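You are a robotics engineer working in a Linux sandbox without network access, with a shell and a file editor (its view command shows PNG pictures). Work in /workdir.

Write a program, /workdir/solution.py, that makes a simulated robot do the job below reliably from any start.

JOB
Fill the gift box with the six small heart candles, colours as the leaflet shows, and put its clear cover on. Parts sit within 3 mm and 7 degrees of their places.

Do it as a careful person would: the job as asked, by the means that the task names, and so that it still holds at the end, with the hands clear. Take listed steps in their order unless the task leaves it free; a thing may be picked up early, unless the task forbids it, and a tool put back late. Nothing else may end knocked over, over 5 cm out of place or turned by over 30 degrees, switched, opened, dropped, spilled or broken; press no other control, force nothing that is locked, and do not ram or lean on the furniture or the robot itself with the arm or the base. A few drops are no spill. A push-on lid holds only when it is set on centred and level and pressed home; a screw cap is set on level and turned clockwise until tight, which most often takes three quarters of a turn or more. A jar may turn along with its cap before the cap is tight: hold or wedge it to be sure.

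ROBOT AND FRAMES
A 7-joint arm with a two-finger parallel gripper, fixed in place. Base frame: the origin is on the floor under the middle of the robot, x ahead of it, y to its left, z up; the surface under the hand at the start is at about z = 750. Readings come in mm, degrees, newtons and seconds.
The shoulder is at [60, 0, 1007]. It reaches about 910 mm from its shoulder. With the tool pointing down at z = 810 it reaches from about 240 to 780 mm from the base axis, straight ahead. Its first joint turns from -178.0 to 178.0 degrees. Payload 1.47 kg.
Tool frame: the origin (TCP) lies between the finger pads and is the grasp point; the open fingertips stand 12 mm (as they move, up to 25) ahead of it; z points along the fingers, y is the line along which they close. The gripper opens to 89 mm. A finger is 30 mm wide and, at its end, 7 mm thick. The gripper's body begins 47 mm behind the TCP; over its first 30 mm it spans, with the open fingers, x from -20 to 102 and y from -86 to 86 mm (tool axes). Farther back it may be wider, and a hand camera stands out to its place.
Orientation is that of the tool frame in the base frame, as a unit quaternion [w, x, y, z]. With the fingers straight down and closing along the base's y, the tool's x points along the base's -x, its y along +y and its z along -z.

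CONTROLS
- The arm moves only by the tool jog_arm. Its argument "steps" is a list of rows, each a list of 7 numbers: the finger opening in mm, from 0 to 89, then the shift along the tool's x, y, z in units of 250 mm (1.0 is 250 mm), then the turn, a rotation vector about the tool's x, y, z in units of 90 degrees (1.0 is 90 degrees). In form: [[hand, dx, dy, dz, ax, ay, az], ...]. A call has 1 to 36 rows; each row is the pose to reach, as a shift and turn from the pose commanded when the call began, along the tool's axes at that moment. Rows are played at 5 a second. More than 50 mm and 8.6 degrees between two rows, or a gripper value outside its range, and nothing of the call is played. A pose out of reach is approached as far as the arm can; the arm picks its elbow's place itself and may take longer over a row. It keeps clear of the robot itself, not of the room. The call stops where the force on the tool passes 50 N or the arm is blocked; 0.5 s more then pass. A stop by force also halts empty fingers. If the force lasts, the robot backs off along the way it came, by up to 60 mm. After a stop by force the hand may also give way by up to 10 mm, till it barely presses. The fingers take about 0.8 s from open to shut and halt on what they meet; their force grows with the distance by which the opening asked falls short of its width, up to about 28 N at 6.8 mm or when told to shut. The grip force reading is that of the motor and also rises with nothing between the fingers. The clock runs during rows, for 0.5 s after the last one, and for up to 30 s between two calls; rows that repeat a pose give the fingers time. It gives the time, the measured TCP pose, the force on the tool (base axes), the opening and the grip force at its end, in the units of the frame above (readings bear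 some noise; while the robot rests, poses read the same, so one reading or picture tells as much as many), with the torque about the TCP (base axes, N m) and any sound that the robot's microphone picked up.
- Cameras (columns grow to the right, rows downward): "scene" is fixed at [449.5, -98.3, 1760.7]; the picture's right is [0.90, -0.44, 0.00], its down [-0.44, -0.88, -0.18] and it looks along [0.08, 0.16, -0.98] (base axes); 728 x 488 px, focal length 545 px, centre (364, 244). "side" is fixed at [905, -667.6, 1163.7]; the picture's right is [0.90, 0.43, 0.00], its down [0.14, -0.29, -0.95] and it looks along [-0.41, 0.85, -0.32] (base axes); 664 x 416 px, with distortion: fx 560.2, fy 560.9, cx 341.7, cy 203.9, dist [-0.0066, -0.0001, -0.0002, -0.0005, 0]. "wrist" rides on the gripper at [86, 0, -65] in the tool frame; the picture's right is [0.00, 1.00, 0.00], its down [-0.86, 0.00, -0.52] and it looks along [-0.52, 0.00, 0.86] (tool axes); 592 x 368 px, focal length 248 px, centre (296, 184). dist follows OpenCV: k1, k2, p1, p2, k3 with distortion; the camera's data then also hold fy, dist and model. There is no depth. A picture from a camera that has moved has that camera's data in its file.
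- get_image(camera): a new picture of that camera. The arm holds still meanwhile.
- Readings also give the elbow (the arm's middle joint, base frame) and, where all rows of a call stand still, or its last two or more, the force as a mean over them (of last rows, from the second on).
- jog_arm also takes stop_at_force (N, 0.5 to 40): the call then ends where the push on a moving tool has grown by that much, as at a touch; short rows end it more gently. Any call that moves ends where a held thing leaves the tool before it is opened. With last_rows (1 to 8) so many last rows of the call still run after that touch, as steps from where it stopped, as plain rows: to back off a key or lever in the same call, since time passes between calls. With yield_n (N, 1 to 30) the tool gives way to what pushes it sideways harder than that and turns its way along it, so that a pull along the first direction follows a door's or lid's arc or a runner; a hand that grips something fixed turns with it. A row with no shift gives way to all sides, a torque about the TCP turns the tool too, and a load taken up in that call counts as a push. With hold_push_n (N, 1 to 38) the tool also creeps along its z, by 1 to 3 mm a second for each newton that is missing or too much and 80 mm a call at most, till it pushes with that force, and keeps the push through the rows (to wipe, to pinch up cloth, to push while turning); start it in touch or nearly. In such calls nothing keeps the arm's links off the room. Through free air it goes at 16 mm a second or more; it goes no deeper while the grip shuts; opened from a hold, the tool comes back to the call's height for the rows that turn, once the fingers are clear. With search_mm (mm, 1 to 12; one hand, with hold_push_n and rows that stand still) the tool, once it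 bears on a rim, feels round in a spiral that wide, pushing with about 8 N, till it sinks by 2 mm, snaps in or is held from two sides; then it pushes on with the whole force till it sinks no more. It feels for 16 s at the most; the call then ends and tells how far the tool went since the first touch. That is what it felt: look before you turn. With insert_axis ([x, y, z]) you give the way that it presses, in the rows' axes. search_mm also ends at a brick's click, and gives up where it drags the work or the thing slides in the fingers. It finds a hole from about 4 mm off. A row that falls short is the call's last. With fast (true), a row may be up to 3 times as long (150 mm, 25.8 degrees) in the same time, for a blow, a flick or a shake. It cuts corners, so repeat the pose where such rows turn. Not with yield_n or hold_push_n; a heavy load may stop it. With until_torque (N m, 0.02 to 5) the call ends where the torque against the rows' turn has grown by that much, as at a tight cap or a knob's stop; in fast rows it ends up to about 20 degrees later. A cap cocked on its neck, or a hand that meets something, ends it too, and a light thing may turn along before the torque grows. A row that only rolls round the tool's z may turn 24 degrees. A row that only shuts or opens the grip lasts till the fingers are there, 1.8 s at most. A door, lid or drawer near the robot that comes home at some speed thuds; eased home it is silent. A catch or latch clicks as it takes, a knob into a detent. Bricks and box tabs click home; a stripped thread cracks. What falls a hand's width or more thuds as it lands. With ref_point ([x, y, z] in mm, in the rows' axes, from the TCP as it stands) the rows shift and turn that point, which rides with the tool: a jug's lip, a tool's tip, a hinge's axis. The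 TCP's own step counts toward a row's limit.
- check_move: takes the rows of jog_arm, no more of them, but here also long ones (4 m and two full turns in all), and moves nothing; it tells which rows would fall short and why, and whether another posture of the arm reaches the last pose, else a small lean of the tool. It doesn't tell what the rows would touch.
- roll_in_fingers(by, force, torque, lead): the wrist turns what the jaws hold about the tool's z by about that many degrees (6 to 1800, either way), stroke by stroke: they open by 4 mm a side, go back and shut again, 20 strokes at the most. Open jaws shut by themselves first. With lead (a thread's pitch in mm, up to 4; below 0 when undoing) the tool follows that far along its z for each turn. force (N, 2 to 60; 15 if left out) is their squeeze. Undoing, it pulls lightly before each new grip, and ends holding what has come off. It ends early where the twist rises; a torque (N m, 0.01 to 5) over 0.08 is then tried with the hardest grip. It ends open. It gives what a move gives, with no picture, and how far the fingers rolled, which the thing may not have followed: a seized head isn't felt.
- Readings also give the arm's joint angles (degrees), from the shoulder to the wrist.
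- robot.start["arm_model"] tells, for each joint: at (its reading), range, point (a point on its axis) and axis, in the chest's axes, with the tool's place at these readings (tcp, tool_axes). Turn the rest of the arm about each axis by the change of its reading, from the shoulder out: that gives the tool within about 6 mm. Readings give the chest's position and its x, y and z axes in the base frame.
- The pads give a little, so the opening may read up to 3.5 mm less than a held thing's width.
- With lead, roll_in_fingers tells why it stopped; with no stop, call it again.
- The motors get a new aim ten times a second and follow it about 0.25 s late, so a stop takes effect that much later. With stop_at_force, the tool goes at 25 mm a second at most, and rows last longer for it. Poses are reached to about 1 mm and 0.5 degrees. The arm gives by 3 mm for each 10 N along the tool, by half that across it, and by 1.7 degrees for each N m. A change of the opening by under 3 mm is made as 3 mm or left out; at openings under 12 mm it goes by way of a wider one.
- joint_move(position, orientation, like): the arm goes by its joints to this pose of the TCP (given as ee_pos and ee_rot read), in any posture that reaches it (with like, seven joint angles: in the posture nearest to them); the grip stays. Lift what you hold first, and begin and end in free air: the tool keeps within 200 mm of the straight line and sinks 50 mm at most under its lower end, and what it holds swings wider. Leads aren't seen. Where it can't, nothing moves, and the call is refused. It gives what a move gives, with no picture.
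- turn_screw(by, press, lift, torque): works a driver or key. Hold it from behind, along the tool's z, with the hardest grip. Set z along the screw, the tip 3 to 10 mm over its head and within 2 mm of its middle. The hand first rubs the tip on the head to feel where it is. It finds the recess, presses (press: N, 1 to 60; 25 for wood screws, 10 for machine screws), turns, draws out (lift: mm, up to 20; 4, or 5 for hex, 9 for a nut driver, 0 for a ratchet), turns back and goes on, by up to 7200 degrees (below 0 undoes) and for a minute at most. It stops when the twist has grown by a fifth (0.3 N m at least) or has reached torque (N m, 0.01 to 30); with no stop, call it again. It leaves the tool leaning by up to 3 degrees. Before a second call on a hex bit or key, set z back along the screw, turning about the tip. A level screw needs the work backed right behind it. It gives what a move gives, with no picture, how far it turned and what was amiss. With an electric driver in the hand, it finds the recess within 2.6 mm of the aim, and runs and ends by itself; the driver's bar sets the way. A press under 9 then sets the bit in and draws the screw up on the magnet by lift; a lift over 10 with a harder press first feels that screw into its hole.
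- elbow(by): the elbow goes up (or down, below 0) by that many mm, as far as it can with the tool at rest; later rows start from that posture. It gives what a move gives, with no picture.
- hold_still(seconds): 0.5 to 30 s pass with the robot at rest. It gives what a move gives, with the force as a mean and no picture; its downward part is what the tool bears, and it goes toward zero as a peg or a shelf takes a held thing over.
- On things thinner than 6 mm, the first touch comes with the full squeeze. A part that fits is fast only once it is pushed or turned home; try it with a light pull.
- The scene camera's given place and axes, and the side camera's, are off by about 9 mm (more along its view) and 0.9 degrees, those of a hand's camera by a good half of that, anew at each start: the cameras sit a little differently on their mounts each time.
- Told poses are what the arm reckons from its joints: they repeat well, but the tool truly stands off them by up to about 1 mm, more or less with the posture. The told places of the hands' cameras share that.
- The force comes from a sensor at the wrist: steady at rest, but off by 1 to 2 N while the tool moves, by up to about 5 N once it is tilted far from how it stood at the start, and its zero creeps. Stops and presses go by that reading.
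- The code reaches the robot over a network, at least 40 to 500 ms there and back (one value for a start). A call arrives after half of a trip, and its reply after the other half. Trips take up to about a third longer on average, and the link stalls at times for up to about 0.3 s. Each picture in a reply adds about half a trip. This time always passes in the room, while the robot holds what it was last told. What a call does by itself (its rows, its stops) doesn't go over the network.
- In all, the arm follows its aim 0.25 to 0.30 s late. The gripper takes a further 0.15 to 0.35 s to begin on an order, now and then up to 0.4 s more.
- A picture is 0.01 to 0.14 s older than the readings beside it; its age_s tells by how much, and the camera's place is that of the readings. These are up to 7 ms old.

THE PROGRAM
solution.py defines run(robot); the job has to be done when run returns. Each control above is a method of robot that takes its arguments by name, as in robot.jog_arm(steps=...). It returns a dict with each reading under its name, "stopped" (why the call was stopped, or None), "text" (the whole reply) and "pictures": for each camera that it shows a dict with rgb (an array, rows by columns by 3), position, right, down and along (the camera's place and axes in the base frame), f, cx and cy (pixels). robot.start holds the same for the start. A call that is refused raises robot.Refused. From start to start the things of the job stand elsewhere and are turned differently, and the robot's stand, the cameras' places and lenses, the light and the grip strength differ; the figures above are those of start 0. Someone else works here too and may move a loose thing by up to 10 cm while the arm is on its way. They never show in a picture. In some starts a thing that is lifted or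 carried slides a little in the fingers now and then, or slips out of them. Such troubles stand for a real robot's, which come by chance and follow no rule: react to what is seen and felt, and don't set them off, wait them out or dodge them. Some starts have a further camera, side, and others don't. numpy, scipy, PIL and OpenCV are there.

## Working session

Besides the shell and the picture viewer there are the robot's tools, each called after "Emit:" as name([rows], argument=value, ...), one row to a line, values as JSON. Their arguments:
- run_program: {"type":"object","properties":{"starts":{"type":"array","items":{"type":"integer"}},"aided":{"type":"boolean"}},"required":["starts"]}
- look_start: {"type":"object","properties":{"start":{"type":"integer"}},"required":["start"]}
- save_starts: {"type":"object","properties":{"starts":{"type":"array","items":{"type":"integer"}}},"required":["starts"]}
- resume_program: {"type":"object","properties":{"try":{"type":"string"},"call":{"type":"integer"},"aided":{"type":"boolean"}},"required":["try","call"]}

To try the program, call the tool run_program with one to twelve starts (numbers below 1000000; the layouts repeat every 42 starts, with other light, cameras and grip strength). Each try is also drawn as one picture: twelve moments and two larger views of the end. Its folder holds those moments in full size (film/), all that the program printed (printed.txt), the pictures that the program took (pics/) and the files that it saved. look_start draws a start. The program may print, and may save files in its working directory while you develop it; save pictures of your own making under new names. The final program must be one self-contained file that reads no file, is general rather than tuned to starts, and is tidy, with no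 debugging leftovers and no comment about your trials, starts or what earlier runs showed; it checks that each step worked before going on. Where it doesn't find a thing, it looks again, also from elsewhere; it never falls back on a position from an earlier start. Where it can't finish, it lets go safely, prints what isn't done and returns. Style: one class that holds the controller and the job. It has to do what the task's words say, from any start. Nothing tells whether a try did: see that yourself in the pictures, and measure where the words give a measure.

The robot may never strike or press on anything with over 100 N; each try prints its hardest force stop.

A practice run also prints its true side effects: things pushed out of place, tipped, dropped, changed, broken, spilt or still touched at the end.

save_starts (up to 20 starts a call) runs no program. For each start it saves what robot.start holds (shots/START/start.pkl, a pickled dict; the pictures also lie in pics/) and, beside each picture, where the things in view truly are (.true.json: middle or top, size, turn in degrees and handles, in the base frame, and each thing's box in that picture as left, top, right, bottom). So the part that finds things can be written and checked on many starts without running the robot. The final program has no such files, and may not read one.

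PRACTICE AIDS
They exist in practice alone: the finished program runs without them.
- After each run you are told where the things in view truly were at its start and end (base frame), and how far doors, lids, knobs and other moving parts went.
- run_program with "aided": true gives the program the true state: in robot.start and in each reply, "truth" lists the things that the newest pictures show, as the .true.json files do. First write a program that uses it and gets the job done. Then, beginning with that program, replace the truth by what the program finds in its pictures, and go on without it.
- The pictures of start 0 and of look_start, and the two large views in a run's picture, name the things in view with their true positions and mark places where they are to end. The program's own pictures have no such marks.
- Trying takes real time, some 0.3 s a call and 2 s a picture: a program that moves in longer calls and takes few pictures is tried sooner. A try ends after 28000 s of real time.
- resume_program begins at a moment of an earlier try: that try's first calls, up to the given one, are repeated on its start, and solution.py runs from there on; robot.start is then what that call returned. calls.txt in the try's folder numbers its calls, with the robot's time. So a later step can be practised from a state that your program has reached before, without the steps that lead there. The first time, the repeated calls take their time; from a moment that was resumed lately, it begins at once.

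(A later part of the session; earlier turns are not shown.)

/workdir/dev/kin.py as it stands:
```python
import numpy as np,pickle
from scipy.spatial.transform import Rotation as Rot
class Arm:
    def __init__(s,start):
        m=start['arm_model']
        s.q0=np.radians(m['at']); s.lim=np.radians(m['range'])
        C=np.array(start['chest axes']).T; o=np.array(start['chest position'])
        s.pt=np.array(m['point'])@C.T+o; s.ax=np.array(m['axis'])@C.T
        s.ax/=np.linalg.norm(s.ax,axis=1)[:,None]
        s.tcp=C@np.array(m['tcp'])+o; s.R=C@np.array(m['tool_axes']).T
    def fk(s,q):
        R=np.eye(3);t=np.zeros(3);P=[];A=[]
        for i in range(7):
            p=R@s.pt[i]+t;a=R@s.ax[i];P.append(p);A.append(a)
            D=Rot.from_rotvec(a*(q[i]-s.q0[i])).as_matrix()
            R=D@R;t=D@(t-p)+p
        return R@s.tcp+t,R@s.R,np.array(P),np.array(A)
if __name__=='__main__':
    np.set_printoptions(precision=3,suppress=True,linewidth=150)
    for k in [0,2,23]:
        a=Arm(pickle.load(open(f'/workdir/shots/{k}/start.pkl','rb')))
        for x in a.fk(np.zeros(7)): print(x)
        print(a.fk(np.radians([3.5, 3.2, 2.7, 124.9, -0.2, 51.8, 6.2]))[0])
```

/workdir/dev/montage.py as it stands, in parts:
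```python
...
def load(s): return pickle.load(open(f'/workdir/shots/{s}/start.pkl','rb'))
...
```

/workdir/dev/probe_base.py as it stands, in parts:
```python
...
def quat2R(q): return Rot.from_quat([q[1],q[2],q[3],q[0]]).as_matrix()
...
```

Emit:
run_program(starts=[24], aided=true)

```text
start 24: the program ran to its end; ended at 224 s after 171 calls; force stops 0; side effects: none; picture: runs/007_start24/film.png
truly, at the start (base frame, mm): heart gift box middle [545.0, 134.0, 759.0], turned -41.0 degrees; small red heart candle middle [495.0, -34.0, 762.0], turned -1.0 degrees; small purple heart candle middle [497.0, 415.0, 762.0], turned 94.0 degrees; small teal heart candle middle [425.0, 42.0, 762.0], turned -172.0 degrees; small teal heart candle middle [341.0, 225.0, 762.0], turned -111.0 degrees; small red heart candle middle [416.0, 267.0, 762.0], turned -111.0 degrees; small purple heart candle middle [315.0, 114.0, 762.0], turned 39.0 degrees; clear gift box cover middle [693.0, -92.0, 780.0], turned 47.0 degrees; gift box leaflet middle [790.0, 183.0, 883.0], turned -43.0 degrees
truly, at the end (base frame, mm): heart gift box middle [545.0, 134.0, 759.0], turned -41.0 degrees; small red heart candle middle [495.0, -34.0, 762.0], turned -1.0 degrees; small purple heart candle middle [507.0, 413.0, 762.0], turned 92.0 degrees; small teal heart candle middle [425.0, 42.0, 762.0], turned -172.0 degrees; small teal heart candle middle [341.0, 225.0, 762.0], turned -111.0 degrees; small red heart candle middle [416.0, 267.0, 762.0], turned -111.0 degrees; small purple heart candle middle [315.0, 114.0, 762.0], turned 39.0 degrees; clear gift box cover middle [705.0, -37.0, 780.0], turned 45.0 degrees; gift box leaflet middle [790.0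, 183.0, 883.0], turned -43.0 degrees
. ] [ 2.93 17.67 23.14] None F [-0.1, 0.0, 0.0] w 43.6 0.1 [4.3, 77.6, -77.2, 29.0, -94.0, -82.7, 153.1] []
go 9 t 1.0 clock 204.2 err [-10.8  -1.3  39.2] [ 3.07 17.58 22.69] None F [0.1, -0.3, 0.0] w 9.2 0.1 [4.4, 77.6, -77.0, 29.3, -94.0, -82.8, 152.3] []
pic wrist g 0.6 None
C -20 0 ([704.0, -36.0, 780.0], 46.0, 0) -> ([704.0, -36.0, 780.0], 46.0, 0) 9.2
go 5 t 0.7 clock 205.6 err [-11.8  -1.2   8.3] [ 2.92 17.19 22.23] None F [0.3, 0.1, -0.2] w 9.2 0.1 [3.8, 77.9, -77.1, 28.0, -94.0, -83.1, 152.6] []
pic wrist l 0.5 None
   lift ([704.0, -36.0, 780.0], 46.0, 0)
go 12 t 0.8 clock 206.9 err [-12.3  -0.5  39.8] [ 2.95 17.08 22.24] None F [0.3, -0.4, -0.1] w 9.2 0.1 [4.1, 77.9, -77.1, 28.5, -94.1, -83.1, 152.4] []
go 7 t 1.0 clock 208.5 err [-0.5 -0.2  0.4] [ 3.09 16.99 21.66] None F [0.2, -0.2, 0.0] w 42.4 0.1 [4.2, 77.8, -77.0, 28.9, -94.1, -83.3, 151.6] []
go 5 t 0.7 clock 209.5 err [-14.3   0.2  -7.7] [ 3.03 16.73 21.21] None F [0.3, -0.1, -0.1] w 42.4 0.2 [4.1, 77.9, -77.1, 28.4, -94.3, -83.6, 151.5] []
pic wrist r 0.5 None
   rel ([704.0, -36.0, 780.0], 46.0, 0)
go 4 t 1.2 clock 211.5 err [-0.5  0.   0.1] [-0.04  0.13  0.04] None F [-0.1, -0.5, 0.3] w 66.4 0.0 [30.2, 69.1, -79.9, 78.0, -89.3, -65.0, 127.9] []
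go 5 t 1.0 clock 213.3 err [-0.3 -0.9  0.3] [-0.15 -0.09  0.01] None F [0.0, -0.2, 0.4] w 66.4 0.1 [30.2, 71.4, -76.2, 80.9, -86.1, -61.2, 124.0] []
go 6 t 2.2 clock 215.3 err [ 0.5  0.6 -0.3] [-0.15 -0.09  0.01] None F [-0.1, -0.2, 0.0] w 46.4 27.1 [30.3, 71.5, -76.2, 80.7, -86.1, -61.1, 124.3] []
pic wrist g 0.7 None
C -45 30 ([704.0, -36.0, 780.0], 46.0, 0) -> ([704.0, -36.0, 780.0], 46.0, 0) 46.4
go 2 t 1.5 clock 216.9 err [-0.6 -0.4  0.5] [-0.04 -0.09  0.04] None F [0.1, -0.3, -1.5] w 46.4 27.4 [30.0, 69.2, -77.8, 78.9, -89.2, -63.2, 126.8] []
pic wrist l 0.6 None
   lift ([704.0, -37.0, 811.0], 46.0, 0)
go 10 t 3.3 clock 220.3 err [0.5 0.3 1.6] [-0.15 -0.09  0.01] stopped in row 10: the force on the tool changed by as much as was asked; the commanded pose now lies on the row's line, as far along as the tool got F [0.5, 0.1, 0.1] w 46.4 27.3 [30.2, 71.8, -76.5, 80.6, -85.9, -61.4, 124.3] []
go 4 t 1.2 clock 221.8 err [ 0.  -0.1  0. ] [-0.15 -0.09  0.01] None F [0.1, -0.1, 0.3] w 63.6 0.2 [30.2, 71.8, -76.5, 80.6, -85.9, -61.3, 124.3] []
go 3 t 0.8 clock 223.2 err [-0.3 -0.2 -0. ] [0.07 0.16 0.07] None F [0.2, -0.2, 0.0] w 63.6 0.0 [30.1, 68.2, -78.9, 78.2, -90.0, -64.2, 127.7] []
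pic wrist r 0.5 None
   rel ([705.0, -37.0, 780.0], 45.0, 0)
```

```bash
cd /workdir; grep -E '^(E|G|C|   )' runs/007_start24/printed.txt
```

```text
E [ 0.  0. 20.] [-0.4  0.1 -0.4] [-0.001, 0.966, 0.258, 0.0]
E [ 0.  0. 20.] [-0.7  0.2  0.3] [-0.001, 0.966, 0.258, 0.0]
E [ 0.  0. 20.] [-0.8  0.2 -0.5] [-0.001, 0.966, 0.258, 0.0]
E [  0.   0. -20.] [-0.8  0.3 -0.3] [-0.001, 0.966, 0.258, 0.0]
E [  0.   0. -20.] [-0.4  0.1 -0. ] [-0.001, 0.966, 0.258, 0.0]
E [  0.   0. -20.] [-0.2  0.1 -0.5] [-0.001, 0.966, 0.258, 0.001]
E [1. 0. 0.] [-0.3  0.3 -0. ] [-0.001, 0.966, 0.258, 0.0]
E [1. 0. 0.] [-0.4  0.4  0.1] [-0.001, 0.966, 0.258, 0.0]
E [1. 0. 0.] [-0.3  0.6  0.1] [-0.001, 0.966, 0.258, 0.0]
E [1. 0. 0.] [-0.4  0.5  0. ] [-0.001, 0.966, 0.258, 0.0]
E [0.  0.5 0. ] [-0.4 -0.   0. ] [-0.001, 0.966, 0.258, 0.0]
E [0.  0.5 0. ] [-0.5  0.5  0.1] [-0.001, 0.966, 0.258, 0.0]
E [0.  0.5 0. ] [-0.5 -0.   0.1] [-0.001, 0.966, 0.258, 0.0]
E [0.  0.5 0. ] [-0.3  0.8 -0.1] [-0.001, 0.966, 0.258, 0.0]
E [0. 0. 2.] [-0.6  0.4 -0. ] [-0.001, 0.966, 0.258, 0.0]
E [0. 0. 2.] [-0.5  0.6  0.2] [-0.001, 0.966, 0.258, 0.0]
E [0. 0. 2.] [-0.5  0.6  0.1] [-0.001, 0.966, 0.258, 0.0]
E [0. 0. 2.] [-0.2  0.5  0.2] [-0.001, 0.966, 0.258, 0.0]
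E [0. 0. 0.] [-0.2  0.5 -0. ] [-0.001, 0.966, 0.258, 0.0]
E [0. 0. 0.] [-0.2  0.5  0.1] [-0.001, 0.966, 0.258, 0.0]
E [0.3 0.  0. ] [-0.5  0.5  0.1] [-0.001, 0.966, 0.258, 0.0]
E [0.3 0.  0. ] [-0.8  0.5  0.1] [-0.001, 0.966, 0.258, 0.0]
E [0.3 0.  0. ] [-0.3  0.6 -0.2] [-0.001, 0.966, 0.258, 0.0]
E [0.3 0.  0. ] [-0.5  0.5 -0.3] [-0.001, 0.966, 0.258, 0.0]
E [30.  0.  0.] [-0.1  0.5 -0.3] [-0.001, 0.966, 0.258, 0.0]
E [-30.   0.   0.] [-0.4 -0.1 -0. ] [-0.001, 0.966, 0.258, 0.0]
E [30.  0.  0.] [-0.2  0.1  0.3] [-0.001, 0.966, 0.258, 0.0]
E [-30.   0.   0.] [-0.4  0.5  0.3] [-0.001, 0.966, 0.258, 0.0]
G 60 0 ([497.0, 415.0, 762.0], 94.0, 0) -> ([500.0, 419.0, 762.0], 94.0, 0) 46.8
   lift ([499.0, 418.0, 790.0], 94.0, 0)
   rel ([499.0, 418.0, 762.0], 94.0, 0)
G 45 0 ([499.0, 418.0, 762.0], 94.0, 0) -> ([501.0, 421.0, 762.0], 96.0, 0) 46.0
   lift ([501.0, 421.0, 793.0], 96.0, 0)
   rel ([501.0, 421.0, 762.0], 96.0, 0)
G 30 0 ([501.0, 421.0, 762.0], 96.0, 0) -> ([503.0, 423.0, 762.0], 96.0, 0) 48.0
   lift ([502.0, 423.0, 791.0], 95.0, 1)
   rel ([503.0, 423.0, 762.0], 96.0, 0)
G 15 0 ([503.0, 423.0, 762.0], 96.0, 0) -> ([503.0, 423.0, 762.0], 96.0, 0) 48.8
   lift ([506.0, 415.0, 762.0], 93.0, 0)
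   rel ([506.0, 415.0, 762.0], 93.0, 0)
G 0 0 ([506.0, 415.0, 762.0], 93.0, 0) -> ([503.0, 415.0, 762.0], 93.0, 0) 46.0
   lift ([504.0, 415.0, 791.0], 93.0, 1)
   rel ([504.0, 416.0, 762.0], 93.0, 0)
G 90 20 ([504.0, 416.0, 762.0], 93.0, 0) -> ([504.0, 416.0, 762.0], 93.0, 0) 46.8
   lift ([503.0, 417.0, 792.0], 92.0, 1)
   rel ([504.0, 416.0, 762.0], 92.0, 0)
G 110 30 ([504.0, 416.0, 762.0], 92.0, 0) -> ([505.0, 414.0, 762.0], 93.0, 0) 46.8
   lift ([505.0, 414.0, 791.0], 93.0, 1)
   rel ([505.0, 415.0, 762.0], 94.0, 0)
G 130 20 ([505.0, 415.0, 762.0], 94.0, 0) -> ([507.0, 412.0, 762.0], 92.0, 0) 46.4
   lift ([506.0, 411.0, 792.0], 92.0, 1)
   rel ([507.0, 413.0, 762.0], 92.0, 0)
C -90 30 ([693.0, -92.0, 780.0], 47.0, 0) -> ([702.0, -36.0, 780.0], 46.0, 0) 10.4
   lift ([702.0, -36.0, 780.0], 46.0, 0)
   rel ([702.0, -36.0, 780.0], 46.0, 0)
C -90 50 ([702.0, -36.0, 780.0], 46.0, 0) -> ([703.0, -36.0, 780.0], 46.0, 0) 50.0
   lift ([703.0, -37.0, 811.0], 46.0, 0)
   rel ([703.0, -36.0, 780.0], 46.0, 0)
C 0 45 ([703.0, -36.0, 780.0], 46.0, 0) -> ([703.0, -36.0, 780.0], 46.0, 0) 28.4
   lift ([703.0, -37.0, 810.0], 46.0, 1)
   rel ([704.0, -36.0, 780.0], 46.0, 0)
C -70 0 ([704.0, -36.0, 780.0], 46.0, 0) -> ([704.0, -36.0, 780.0], 46.0, 0) 10.4
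   lift ([704.0, -36.0, 780.0], 46.0, 0)
   rel ([704.0, -36.0, 780.0], 46.0, 0)
C -20 0 ([704.0, -36.0, 780.0], 46.0, 0) -> ([704.0, -36.0, 780.0], 46.0, 0) 9.2
   lift ([704.0, -36.0, 780.0], 46.0, 0)
   rel ([704.0, -36.0, 780.0], 46.0, 0)
C -45 30 ([704.0, -36.0, 780.0], 46.0, 0) -> ([704.0, -36.0, 780.0], 46.0, 0) 46.4
   lift ([704.0, -37.0, 811.0], 46.0, 0)
   rel ([705.0, -37.0, 780.0], 45.0, 0)
```

```bash
cd /workdir; python3 - <<'E'
import pickle
log=pickle.load(open('runs/007_start24/log.pkl','rb'))
for i,(n,r) in enumerate(log):
    t=r.get('truth',[])
    cv=[(x['centre'],x['yaw']) for x in t if 'cover' in x['name']]; pu=[(x['centre'],x['yaw'],x['tilt']) for x in t if 'purple' in x['name']][:1]
    if 60<=i<=68 or 110<=i<=146: print(i,n,r.get('ee_pos'),r.get('grip_width'),r.get('joint angles'),cv if i>100 else pu,(r['stopped'] or '')[:150])
print(log[66][1]['text'])
E
```

```text
60 r None None None [([503.0, 423.0, 762.0], 96.0, 0)] 
61 go [500.9, 422.3, 828.7] 60.8 [57.6, 36.8, -17.4, 90.5, 12.7, 54.7, 105.1] [([503.0, 423.0, 762.0], 96.0, 0)] 
62 go [501.9, 423.2, 784.2] 60.8 [56.9, 41.0, -16.2, 91.3, 13.9, 49.7, 104.3] [([503.0, 423.0, 762.0], 96.0, 0)] 
63 go [500.9, 422.5, 784.7] 48.8 [57.1, 40.8, -16.4, 91.6, 13.7, 49.6, 104.6] [([503.0, 423.0, 762.0], 96.0, 0)] 
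64 g None None None [([503.0, 423.0, 762.0], 96.0, 0)] 
65 go [500.5, 422.2, 813.5] 29.6 [57.4, 38.0, -17.0, 91.0, 12.8, 53.0, 105.2] [([506.0, 415.0, 762.0], 93.0, 0)] stopped in row 2: the held thing left the tool; the commanded pose is now the measured one
66 l None None None [([506.0, 415.0, 762.0], 93.0, 0)] 
67 go [501.0, 422.8, 798.3] 29.6 [57.2, 39.5, -16.6, 91.2, 13.2, 51.3, 105.0] [([506.0, 414.0, 762.0], 93.0, 0)] stopped in row 6: the force on the tool changed by as much as was asked; the commanded pose now lies on the row's line, as far along as the tool got
68 go [501.1, 422.6, 798.4] 57.6 [56.9, 39.4, -16.3, 91.5, 13.6, 51.1, 104.5] [([506.0, 415.0, 762.0], 93.0, 0)] 
110 r None None None [([693.0, -92.0, 780.0], 47.0)] 
111 go [501.3, 99.8, 900.7] 58.4 [11.2, 1.3, 1.6, 126.9, -0.1, 51.7, 12.8] [([693.0, -92.0, 780.0], 47.0)] 
112 go [693.1, -90.1, 865.5] 66.0 [11.0, 27.4, -17.9, 108.2, -25.7, 24.3, 60.9] [([702.0, -36.0, 780.0], 46.0)] 
113 go [690.6, -91.0, 821.2] 66.0 [12.6, 32.5, -20.3, 109.2, -27.8, 18.6, 65.4] [([702.0, -36.0, 780.0], 46.0)] 
114 go [692.5, -90.1, 821.2] 10.4 [12.0, 32.6, -19.7, 108.8, -27.3, 18.7, 64.6] [([702.0, -36.0, 780.0], 46.0)] 
115 g None None None [([702.0, -36.0, 780.0], 46.0)] 
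116 go [691.4, -91.3, 851.1] 10.4 [11.6, 28.8, -18.9, 108.9, -26.4, 22.2, 62.3] [([702.0, -36.0, 780.0], 46.0)] 
117 l None None None [([702.0, -36.0, 780.0], 46.0)] 
118 go [692.5, -90.6, 821.4] 10.4 [12.3, 32.7, -20.0, 108.7, -27.1, 18.9, 64.8] [([702.0, -36.0, 780.0], 46.0)] stopped in row 9: the force on the tool changed by as much as was asked; the commanded pose now lies on the row's line, as far along as the tool got
119 go [692.4, -90.7, 821.3] 64.4 [12.3, 32.7, -20.0, 108.7, -27.1, 18.9, 64.8] [([702.0, -36.0, 780.0], 46.0)] 
120 go [691.8, -91.2, 866.0] 64.4 [11.6, 27.1, -18.8, 109.0, -25.8, 23.1, 61.4] [([702.0, -36.0, 780.0], 46.0)] 
121 r None None None [([702.0, -36.0, 780.0], 46.0)] 
122 go [696.0, -30.0, 864.5] 64.4 [44.5, 35.7, -47.4, 112.5, -56.3, 16.3, 106.0] [([702.0, -36.0, 780.0], 46.0)] 
123 go [696.8, -31.3, 820.4] 64.4 [44.4, 43.3, -48.4, 111.2, -57.5, 11.6, 112.1] [([702.0, -36.0, 780.0], 46.0)] 
124 go [696.4, -30.5, 820.0] 50.0 [44.3, 43.1, -48.3, 111.4, -57.6, 11.3, 111.9] [([703.0, -36.0, 780.0], 46.0)] 
125 g None None None [([703.0, -36.0, 780.0], 46.0)] 
126 go [696.9, -31.1, 850.4] 50.0 [44.1, 37.9, -47.5, 112.2, -56.4, 14.4, 107.2] [([703.0, -37.0, 811.0], 46.0)] 
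127 l None None None [([703.0, -37.0, 811.0], 46.0)] 
128 go [696.7, -30.7, 820.0] 50.0 [44.8, 43.6, -48.9, 111.3, -57.6, 11.0, 112.4] [([703.0, -36.0, 780.0], 46.0)] stopped in row 10: the force on the tool changed by as much as was asked; the commanded pose now lies on the row's line, as far along as the tool got
129 go [696.6, -30.7, 819.9] 63.6 [44.8, 43.6, -49.0, 111.3, -57.6, 11.1, 112.4] [([703.0, -36.0, 780.0], 46.0)] 
130 go [696.5, -31.3, 865.2] 63.6 [44.1, 35.6, -47.1, 112.4, -55.0, 16.4, 104.9] [([703.0, -36.0, 780.0], 46.0)] 
131 r None None None [([703.0, -36.0, 780.0], 46.0)] 
132 go [697.9, -41.0, 866.8] 43.6 [6.4, 69.9, -60.5, 65.4, -76.5, -82.2, 74.6] [([703.0, -36.0, 780.0], 46.0)] 
133 go [697.8, -41.9, 822.7] 43.6 [5.7, 73.2, -57.7, 66.9, -74.3, -79.9, 70.7] [([703.0, -36.0, 780.0], 46.0)] 
134 go [697.5, -41.0, 822.6] 28.4 [6.0, 73.1, -57.7, 67.3, -74.3, -79.9, 70.5] [([703.0, -36.0, 780.0], 46.0)] 
135 g None None None [([703.0, -36.0, 780.0], 46.0)] 
136 go [697.1, -41.6, 852.4] 28.4 [6.6, 71.5, -60.9, 65.7, -75.3, -82.1, 73.8] [([703.0, -37.0, 810.0], 46.0)] 
137 l None None None [([703.0, -37.0, 810.0], 46.0)] 
138 go [698.6, -41.1, 822.4] 28.4 [6.0, 73.8, -58.6, 66.5, -73.5, -80.3, 71.0] [([704.0, -36.0, 780.0], 46.0)] stopped in row 10: the force on the tool changed by as much as was asked; the commanded pose now lies on the row's line, as far along as the tool got
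139 go [698.6, -41.1, 822.4] 42.0 [6.0, 73.8, -58.6, 66.5, -73.5, -80.3, 71.0] [([704.0, -36.0, 780.0], 46.0)] 
140 go [697.4, -42.0, 867.5] 42.0 [6.7, 69.4, -60.3, 66.5, -76.6, -81.8, 74.2] [([704.0, -36.0, 780.0], 46.0)] 
141 r None None None [([704.0, -36.0, 780.0], 46.0)] 
142 go [700.0, -37.1, 863.9] 66.0 [2.0, 77.6, -76.3, 25.0, -93.4, -82.0, 153.3] [([704.0, -36.0, 780.0], 46.0)] 
143 go [699.5, -38.0, 862.7] 66.0 [1.6, 77.8, -76.2, 24.4, -93.4, -82.1, 153.5] [([704.0, -36.0, 780.0], 46.0)] 
144 go [699.3, -37.1, 862.7] 10.4 [0.9, 78.1, -76.2, 22.5, -93.6, -82.1, 155.4] [([704.0, -36.0, 780.0], 46.0)] 
145 g None None None [([704.0, -36.0, 780.0], 46.0)] 
146 go [698.5, -37.6, 861.5] 10.4 [-0.1, 78.4, -76.1, 20.6, -93.6, -82.2, 156.4] [([704.0, -36.0, 780.0], 46.0)] 
taken
```

```bash
cd /workdir; cat > dev/reach.py <<'E'
import sys,json,pickle; sys.path.insert(0,'/workdir/dev')
import numpy as np
from kin import Arm
S=np.array([60,0,1007.])
def unit(v): return v/np.linalg.norm(v,axis=-1,keepdims=True)
def dot(a,b): return (a*b).sum(-1,keepdims=True)
def tool(yaw,tilt):
    a,t=np.broadcast_arrays(np.radians(yaw),np.radians(tilt)); c,s=np.cos(a),np.sin(a); z0=0*a
    x=np.stack([c*np.cos(t),s*np.cos(t),np.sin(t)],-1); y=np.stack([s,-c,z0],-1); return np.stack([x,y,np.cross(x,y)],-1)
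def ik(p,R):
    z=R[...,2]; F=p-246.8*z; u=S-F; u=unit(u-dot(u,z)*z)
    for _ in range(12):
        W=F+76*u; v=W-S; d=np.linalg.norm(v,axis=-1,keepdims=True); e=v/d; up=unit(np.array([0,0,1.])-e[...,2:]*e)
        b=np.arccos(np.clip((351.2**2+d*d-297.7**2)/(2*351.2*d),-1,1))-np.arctan2(77.5,342.5)*-1
        a5=np.cos(b)*e-np.sin(b)*up
        u=unit(u+unit(dot(a5,z)*z-a5))
    q6=np.degrees(np.arccos(dot(a5,z)))[...,0]
    q7=np.degrees(np.arctan2(dot(np.cross(-u,R[...,0]),z),dot(-u,R[...,0])))[...,0]
    return d[...,0],q6,q7
if __name__=='__main__':
    from probe_base import quat2R
    log=pickle.load(open('/workdir/runs/005_start24/log.pkl','rb'))
    for n,r in log[1:44]:
        if 'ee_pos' in r: print(np.round(ik(np.array(r['ee_pos']),quat2R(r['ee_rot'])),0),r['joint angles'])
    def tip(w): return np.interp(w,[0,15,30,45,55,70,89],[24.3,25,25,23.4,22.1,18.7,12.3])
    def ok(c,z,yaw,tilt,lift):
        R=tool(yaw,tilt); p=np.r_[c,z]-R@[0,0,20.]
        d,q6,q7=ik(p,R); d2,q62,_=ik(p+[0,0,lift],R)
        return (np.maximum(d,d2)<638)&(q6>18)&(abs(q7)<165)
    G,T=np.meshgrid(np.arange(-180,180,10),np.arange(0,61,5),indexing='ij')
    good=abs(abs(G)-90)<=40
    for s in range(30):
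        th=json.load(open(f'/workdir/shots/{s}/pics/000_scene.true.json'))['things']
        b=[t for t in th if t['name']=='heart gift box'][0]; cv=[t for t in th if 'cover' in t['name']][0]
        a=np.radians(b['yaw']); Rb=np.array([[np.cos(a),-np.sin(a)],[np.sin(a),np.cos(a)]])
        pk={'red':[(-70,34),(0,-34)],'purple':[(0,34),(70,-34)],'teal':[(70,34),(-70,-34)]}
        out=[]
        for k,ps in pk.items():
            cs=[t for t in th if k in t['name']]
            def m(c,p):
                f=good&ok(c['centre'][:2],768,c['yaw']+G,T,35)&ok(b['centre'][:2]+Rb@p,777,b['yaw']+G,T,30)
                return T[f].min() if f.any() else 99
            out+=min([[m(cs[0],ps[0]),m(cs[1],ps[1])],[m(cs[1],ps[0]),m(cs[0],ps[1])]],key=max)
        def mn(f): return int(T[f].min()) if f.any() else 99
        A=ok(cv['centre'][:2],800,cv['yaw']+G,T,55); B=ok(b['centre'][:2],805,b['yaw']+G,T,50); B2=ok(b['centre'][:2],805,b['yaw']+180+G,T,50)
        al=abs(G)==90; ac=G%180==0
        print(s,[int(o) for o in out],'cover pick along/across/any',mn(A&al),mn(A&ac),mn(A),'place',mn(B&al),'direct along/across/any',mn(A&B&al),mn(A&B&ac),mn(A&B),'flipped',mn(A&B2&al),mn(A&B2&ac))
E
python3 dev/reach.py
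```

```text
[370.  60.   7.] [4.3, -13.4, 2.8, 133.9, 0.9, 59.6, 6.4]
[442.  53. 103.] [5.6, 10.1, 7.0, 117.5, -1.6, 52.6, 103.6]
[451.  51.  59.] [3.0, 14.2, 11.3, 115.2, -3.6, 51.0, 61.5]
[444.  48.  15.] [-0.5, 15.7, 16.6, 117.0, -6.1, 47.9, 19.5]
[457.  51. -31.] [-4.8, 16.3, 22.7, 113.6, -8.0, 51.7, -25.2]
[340.  23. -68.] [-15.8, 0.2, 27.5, 140.4, 37.5, 23.0, -67.7]
[440.  48. -74.] [-10.6, 16.2, 28.2, 117.7, -10.3, 48.2, -66.5]
[ 432.   49. -120.] [-16.5, 13.0, 35.2, 119.6, -9.7, 49.8, -112.7]
[ 495.   72. -131.] [-21.5, 17.0, 36.2, 104.2, 2.9, 70.4, -124.0]
[527.  67. -28.] [-0.9, 19.8, 23.6, 94.3, -8.3, 67.7, -22.6]
[380.  43. -93.] [-0.9, 6.6, 38.3, 131.7, -6.1, 43.3, -88.5]
[379.  43. -23.] [4.9, 6.3, 32.3, 131.8, -5.0, 42.7, -19.1]
[382.  43.  37.] [9.4, 6.4, 27.5, 131.2, -4.1, 43.4, 39.7]
[292.  22.  85.] [9.7, -5.6, 32.2, 150.9, -42.6, 20.0, 80.9]
[380.  43.  97.] [8.4, 5.8, 28.6, 131.8, -4.3, 43.2, 100.1]
[378.  43. 166.] [13.2, 5.4, 23.6, 132.1, -3.0, 42.9, 168.8]
[412.  59.   7.] [0.4, -4.1, 6.0, 124.5, 0.2, 59.5, 6.4]
[573.  66. 120.] [-4.7, 35.3, -7.0, 78.9, 4.6, 66.4, 117.9]
[583.  67.  80.] [-9.3, 37.5, -0.6, 74.9, 0.2, 67.6, 80.2]
[583.  66.  34.] [-13.6, 39.3, 7.3, 75.1, -5.1, 65.8, 37.0]
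[482.  37.  59.] [-2.6, 19.1, -0.7, 107.2, -25.7, 37.0, 58.2]
[537.  50. -10.] [-22.0, 29.8, 16.4, 91.4, -8.8, 50.2, -3.3]
[590.  69. -54.] [-21.8, 41.2, 22.7, 71.8, -15.8, 69.9, -45.8]
0 [0, 0, 0, 0, 0, 0] cover pick along/across/any 0 0 0 place 0 direct along/across/any 0 0 0 flipped 0 0
1 [0, 5, 0, 0, 10, 0] cover pick along/across/any 15 15 10 place 0 direct along/across/any 99 15 10 flipped 15 99
2 [0, 0, 0, 0, 0, 0] cover pick along/across/any 15 15 10 place 0 direct along/across/any 15 15 10 flipped 15 15
3 [0, 0, 0, 0, 0, 0] cover pick along/across/any 10 10 5 place 0 direct along/across/any 10 10 5 flipped 10 10
4 [0, 0, 0, 0, 0, 0] cover pick along/across/any 5 5 5 place 0 direct along/across/any 5 5 5 flipped 5 5
5 [0, 0, 0, 0, 5, 0] cover pick along/across/any 25 25 20 place 0 direct along/across/any 99 25 20 flipped 25 99
6 [0, 5, 0, 0, 10, 0] cover pick along/across/any 20 35 20 place 0 direct along/across/any 99 35 20 flipped 20 99
7 [0, 0, 0, 0, 0, 0] cover pick along/across/any 0 0 0 place 0 direct along/across/any 0 0 0 flipped 0 0
8 [0, 0, 0, 0, 0, 0] cover pick along/across/any 15 15 10 place 0 direct along/across/any 15 15 10 flipped 15 15
9 [0, 0, 0, 0, 0, 0] cover pick along/across/any 10 15 10 place 0 direct along/across/any 10 15 10 flipped 10 15
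10 [0, 0, 0, 0, 0, 0] cover pick along/across/any 5 10 5 place 0 direct along/across/any 5 10 5 flipped 5 10
11 [0, 0, 0, 0, 0, 0] cover pick along/across/any 10 10 5 place 0 direct along/across/any 10 10 5 flipped 10 10
12 [0, 0, 0, 0, 5, 0] cover pick along/across/any 20 20 15 place 0 direct along/across/any 99 20 15 flipped 20 20
13 [0, 0, 5, 0, 0, 0] cover pick along/across/any 5 5 5 place 0 direct along/across/any 5 5 5 flipped 5 5
14 [0, 0, 0, 0, 0, 0] cover pick along/across/any 15 20 15 place 0 direct along/across/any 15 20 15 flipped 15 20
15 [0, 0, 0, 0, 0, 0] cover pick along/across/any 5 5 5 place 0 direct along/across/any 5 5 5 flipped 5 5
16 [30, 0, 10, 5, 15, 0] cover pick along/across/any 55 50 30 place 5 direct along/across/any 99 50 35 flipped 55 99
17 [0, 0, 0, 0, 10, 0] cover pick along/across/any 25 40 20 place 0 direct along/across/any 99 40 20 flipped 25 99
18 [0, 0, 0, 0, 0, 0] cover pick along/across/any 5 5 5 place 0 direct along/across/any 5 5 5 flipped 5 5
19 [0, 0, 5, 0, 0, 0] cover pick along/across/any 15 20 15 place 0 direct along/across/any 99 20 15 flipped 15 20
20 [0, 0, 0, 0, 0, 0] cover pick along/across/any 10 10 10 place 0 direct along/across/any 10 10 10 flipped 10 10
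21 [0, 0, 0, 0, 10, 0] cover pick along/across/any 30 40 25 place 0 direct along/across/any 99 40 25 flipped 30 99
22 [0, 15, 0, 0, 0, 0] cover pick along/across/any 20 20 15 place 0 direct along/across/any 20 20 15 flipped 99 20
23 [0, 0, 0, 0, 10, 0] cover pick along/across/any 30 45 25 place 0 direct along/across/any 99 45 25 flipped 30 99
24 [0, 0, 0, 0, 0, 0] cover pick along/across/any 0 0 0 place 0 direct along/across/any 0 0 0 flipped 0 0
25 [0, 0, 0, 0, 0, 0] cover pick along/across/any 10 10 10 place 0 direct along/across/any 10 10 10 flipped 10 10
26 [0, 0, 0, 0, 0, 0] cover pick along/across/any 25 30 20 place 0 direct along/across/any 99 30 20 flipped 25 99
27 [0, 0, 0, 0, 0, 0] cover pick along/across/any 15 20 10 place 0 direct along/across/any 15 20 10 flipped 15 20
28 [0, 0, 0, 0, 0, 0] cover pick along/across/any 15 10 10 place 0 direct along/across/any 15 10 10 flipped 15 10
29 [0, 0, 0, 0, 0, 0] cover pick along/across/any 0 0 0 place 0 direct along/across/any 0 0 0 flipped 0 0
```

```bash
cd /workdir; ls; ls dev dev/v runs; cat dev/probe_base.py dev/geo.py dev/reach.py dev/mont.py
```

```text
dev
pics
runs
shots
solution.py
start0
dev:
col.py
fit1.py
fit2.py
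fit3.py
fit4.py
geo.py
heart.npy
kin.py
mont.py
montage.py
probe_base.py
reach.py
v
x24.npy

dev/v:
a.png
b.png
box.png
c.png
candle.png
cover.png
open.png
s1.png
s2.png
s3.png
s4.png
s5.png

runs:
003_start22
004_start23
005_start24
006_start24
007_start24
import numpy as np, pickle, time
from scipy.spatial.transform import Rotation as Rot

def quat2R(q): return Rot.from_quat([q[1],q[2],q[3],q[0]]).as_matrix()
def R2quat(R):
    q=Rot.from_matrix(R).as_quat(); return [float(q[3]),float(q[0]),float(q[1]),float(q[2])]
def toolR(yaw,tilt=0):
    """tool x heads along yaw; tilt>0 leans fingers toward tool x"""
    c,s=np.cos(np.radians(yaw)),np.sin(np.radians(yaw))
    R=np.array([[c,s,0],[s,-c,0],[0,0,-1.]]).T
    return R@Rot.from_euler('y',tilt,degrees=True).as_matrix()
class P:
    def __init__(s,robot):
        s.r=robot; s.last=robot.start; s.log=[('start',robot.start)]; s.hand=89
    def pose(s): return np.array(s.last['ee_pos']),quat2R(s.last['ee_rot'])
    def rec(s,name,r):
        s.last=r; s.log.append((name,r)); return r
    def rows(s,p,R,hand,step=45,ang=8):
        p0,R0=s.pose()
        d=R0.T@(np.array(p,float)-p0); w=Rot.from_matrix(R0.T@R).as_rotvec(degrees=True)
        n=int(max(1,np.ceil(np.linalg.norm(d)/step),np.ceil(np.linalg.norm(w)/ang)))
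        return [[hand,*(d*k/n/250),*(w*k/n/90)] for k in range(1,n+1)]
    def go(s,p,R,hand=None,step=45,name='go',hold=1,**kw):
        if hand is not None: s.hand=hand
        rows=s.rows(p,R,s.hand,step)
        rows+= [rows[-1]]*hold
        rows=[[float(x) for x in r] for r in rows]
        t=time.time()
        r=s.rec(name,s.r.jog_arm(steps=rows[:36],**kw))
        print(name,len(rows),'t',round(time.time()-t,1),'clock',r['clock'],'err',np.round(np.array(r['ee_pos'])-p,1),np.round(Rot.from_matrix(R.T@quat2R(r['ee_rot'])).as_rotvec(degrees=True),2),r['stopped'],'F',r['contact_force'],'w',r['grip_width'],r['finger_force'],r['joint angles'],list(r['pictures']))
        return r
    def jm(s,p,R,like=None,name='jm'):
        kw={} if like is None else {'like':like}
        t=time.time()
        r=s.rec(name,s.r.joint_move(position=[float(x) for x in p],orientation=R2quat(R),**kw))
        print(name,'t',round(time.time()-t,1),'clock',r['clock'],'err',np.round(np.array(r['ee_pos'])-p,1),r['stopped'],r['joint angles'],list(r['pictures']))
        return r
    def pic(s,cam,name=None):
        t=time.time()
        r=s.r.get_image(camera=cam); s.log.append((name or cam,r)); print('pic',cam,name,round(time.time()-t,1),r.get('clock')); return r
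    def save(s): pickle.dump(s.log,open('log.pkl','wb'))
    def thing(s,n,k=0):
        return [t for t in s.r.start['truth'] if n in t['name']][k]
import numpy as np,cv2
from scipy.spatial.transform import Rotation as Rot
from scipy.ndimage import map_coordinates, gaussian_filter
from scipy.optimize import least_squares
def ortho(M):
    u,_,v=np.linalg.svd(M); return u@v
def camof(p): return np.array(p['position'],float),ortho(np.array([p['right'],p['down'],p['along']],float).T)
def corr(cam,c):
    o,R=cam; return o+R@c[:3],R@Rot.from_rotvec(np.radians(c[3:6])).as_matrix()
def proj(cam,p,X,df=0):
    o,R=cam; Y=(X-o)@R
    return np.stack([(p['f']+df)*Y[...,0]/Y[...,2]+p['cx']-.5,(p['f']+df)*Y[...,1]/Y[...,2]+p['cy']-.5],-1)
def Rz(a): c,s=np.cos(np.radians(a)),np.sin(np.radians(a)); return np.array([[c,-s,0],[s,c,0],[0,0,1]])
def edges(ch,uv,n,reach,step=0.5):
    t=np.arange(-reach-1,reach+1.01,step)
    P=uv[:,None]+n[:,None]*t[None,:,None]
    v=map_coordinates(ch,[P[...,1],P[...,0]],order=1,mode='nearest')
    g=(v[:,:-2]-v[:,2:])/(2*step); t=t[1:-1]
    k=np.clip(g[:,1:-1].argmax(1)+1,1,len(t)-2); i=np.arange(len(k))
    a,b,c=g[i,k-1],g[i,k],g[i,k+1]
    d=np.clip(0.5*(a-c)/np.minimum(a-2*b+c,-1e-6),-1,1)
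    ok=(b>=a)&(b>=c)&(P[...,0].min(1)>0)&(P[...,0].max(1)<ch.shape[1]-1)&(P[...,1].min(1)>0)&(P[...,1].max(1)<ch.shape[0]-1)
    return t[k]+d*step,b*ok
import sys,json,pickle; sys.path.insert(0,'/workdir/dev')
import numpy as np
from kin import Arm
S=np.array([60,0,1007.])
def unit(v): return v/np.linalg.norm(v,axis=-1,keepdims=True)
def dot(a,b): return (a*b).sum(-1,keepdims=True)
def tool(yaw,tilt):
    a,t=np.broadcast_arrays(np.radians(yaw),np.radians(tilt)); c,s=np.cos(a),np.sin(a); z0=0*a
    x=np.stack([c*np.cos(t),s*np.cos(t),np.sin(t)],-1); y=np.stack([s,-c,z0],-1); return np.stack([x,y,np.cross(x,y)],-1)
def ik(p,R):
    z=R[...,2]; F=p-246.8*z; u=S-F; u=unit(u-dot(u,z)*z)
    for _ in range(12):
        W=F+76*u; v=W-S; d=np.linalg.norm(v,axis=-1,keepdims=True); e=v/d; up=unit(np.array([0,0,1.])-e[...,2:]*e)
        b=np.arccos(np.clip((351.2**2+d*d-297.7**2)/(2*351.2*d),-1,1))-np.arctan2(77.5,342.5)*-1
        a5=np.cos(b)*e-np.sin(b)*up
        u=unit(u+unit(dot(a5,z)*z-a5))
    q6=np.degrees(np.arccos(dot(a5,z)))[...,0]
    q7=np.degrees(np.arctan2(dot(np.cross(-u,R[...,0]),z),dot(-u,R[...,0])))[...,0]
    return d[...,0],q6,q7
if __name__=='__main__':
    from probe_base import quat2R
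    log=pickle.load(open('/workdir/runs/005_start24/log.pkl','rb'))
    for n,r in log[1:44]:
        if 'ee_pos' in r: print(np.round(ik(np.array(r['ee_pos']),quat2R(r['ee_rot'])),0),r['joint angles'])
    def tip(w): return np.interp(w,[0,15,30,45,55,70,89],[24.3,25,25,23.4,22.1,18.7,12.3])
    def ok(c,z,yaw,tilt,lift):
        R=tool(yaw,tilt); p=np.r_[c,z]-R@[0,0,20.]
        d,q6,q7=ik(p,R); d2,q62,_=ik(p+[0,0,lift],R)
        return (np.maximum(d,d2)<638)&(q6>18)&(abs(q7)<165)
    G,T=np.meshgrid(np.arange(-180,180,10),np.arange(0,61,5),indexing='ij')
    good=abs(abs(G)-90)<=40
    for s in range(30):
        th=json.load(open(f'/workdir/shots/{s}/pics/000_scene.true.json'))['things']
        b=[t for t in th if t['name']=='heart gift box'][0]; cv=[t for t in th if 'cover' in t['name']][0]
        a=np.radians(b['yaw']); Rb=np.array([[np.cos(a),-np.sin(a)],[np.sin(a),np.cos(a)]])
        pk={'red':[(-70,34),(0,-34)],'purple':[(0,34),(70,-34)],'teal':[(70,34),(-70,-34)]}
        out=[]
        for k,ps in pk.items():
            cs=[t for t in th if k in t['name']]
            def m(c,p):
                f=good&ok(c['centre'][:2],768,c['yaw']+G,T,35)&ok(b['centre'][:2]+Rb@p,777,b['yaw']+G,T,30)
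                return T[f].min() if f.any() else 99
            out+=min([[m(cs[0],ps[0]),m(cs[1],ps[1])],[m(cs[1],ps[0]),m(cs[0],ps[1])]],key=max)
        def mn(f): return int(T[f].min()) if f.any() else 99
        A=ok(cv['centre'][:2],800,cv['yaw']+G,T,55); B=ok(b['centre'][:2],805,b['yaw']+G,T,50); B2=ok(b['centre'][:2],805,b['yaw']+180+G,T,50)
        al=abs(G)==90; ac=G%180==0
        print(s,[int(o) for o in out],'cover pick along/across/any',mn(A&al),mn(A&ac),mn(A),'place',mn(B&al),'direct along/across/any',mn(A&B&al),mn(A&B&ac),mn(A&B),'flipped',mn(A&B2&al),mn(A&B2&ac))
import pickle,sys,numpy as np,cv2
def montage(ims,n,path,scale=1):
    ims=[cv2.resize(i,None,fx=scale,fy=scale,interpolation=cv2.INTER_CUBIC) if scale!=1 else i for i in ims]
    H=max(i.shape[0] for i in ims);W=max(i.shape[1] for i in ims)
    M=np.zeros((H*((len(ims)+n-1)//n),W*n,3),np.uint8)
    for k,i in enumerate(ims): M[k//n*H:k//n*H+i.shape[0],k%n*W:k%n*W+i.shape[1]]=i
    cv2.imwrite(path,M[...,::-1])
def shots(run):
    log=pickle.load(open(f'/workdir/runs/{run}/log.pkl','rb')); out=[]; last=None
    for n,r in log:
        if 'ee_pos' in r: last=r
        if n!='start':
            for c,p in r['pictures'].items(): out.append((n,c,p,last,r.get('truth')))
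    return out
```

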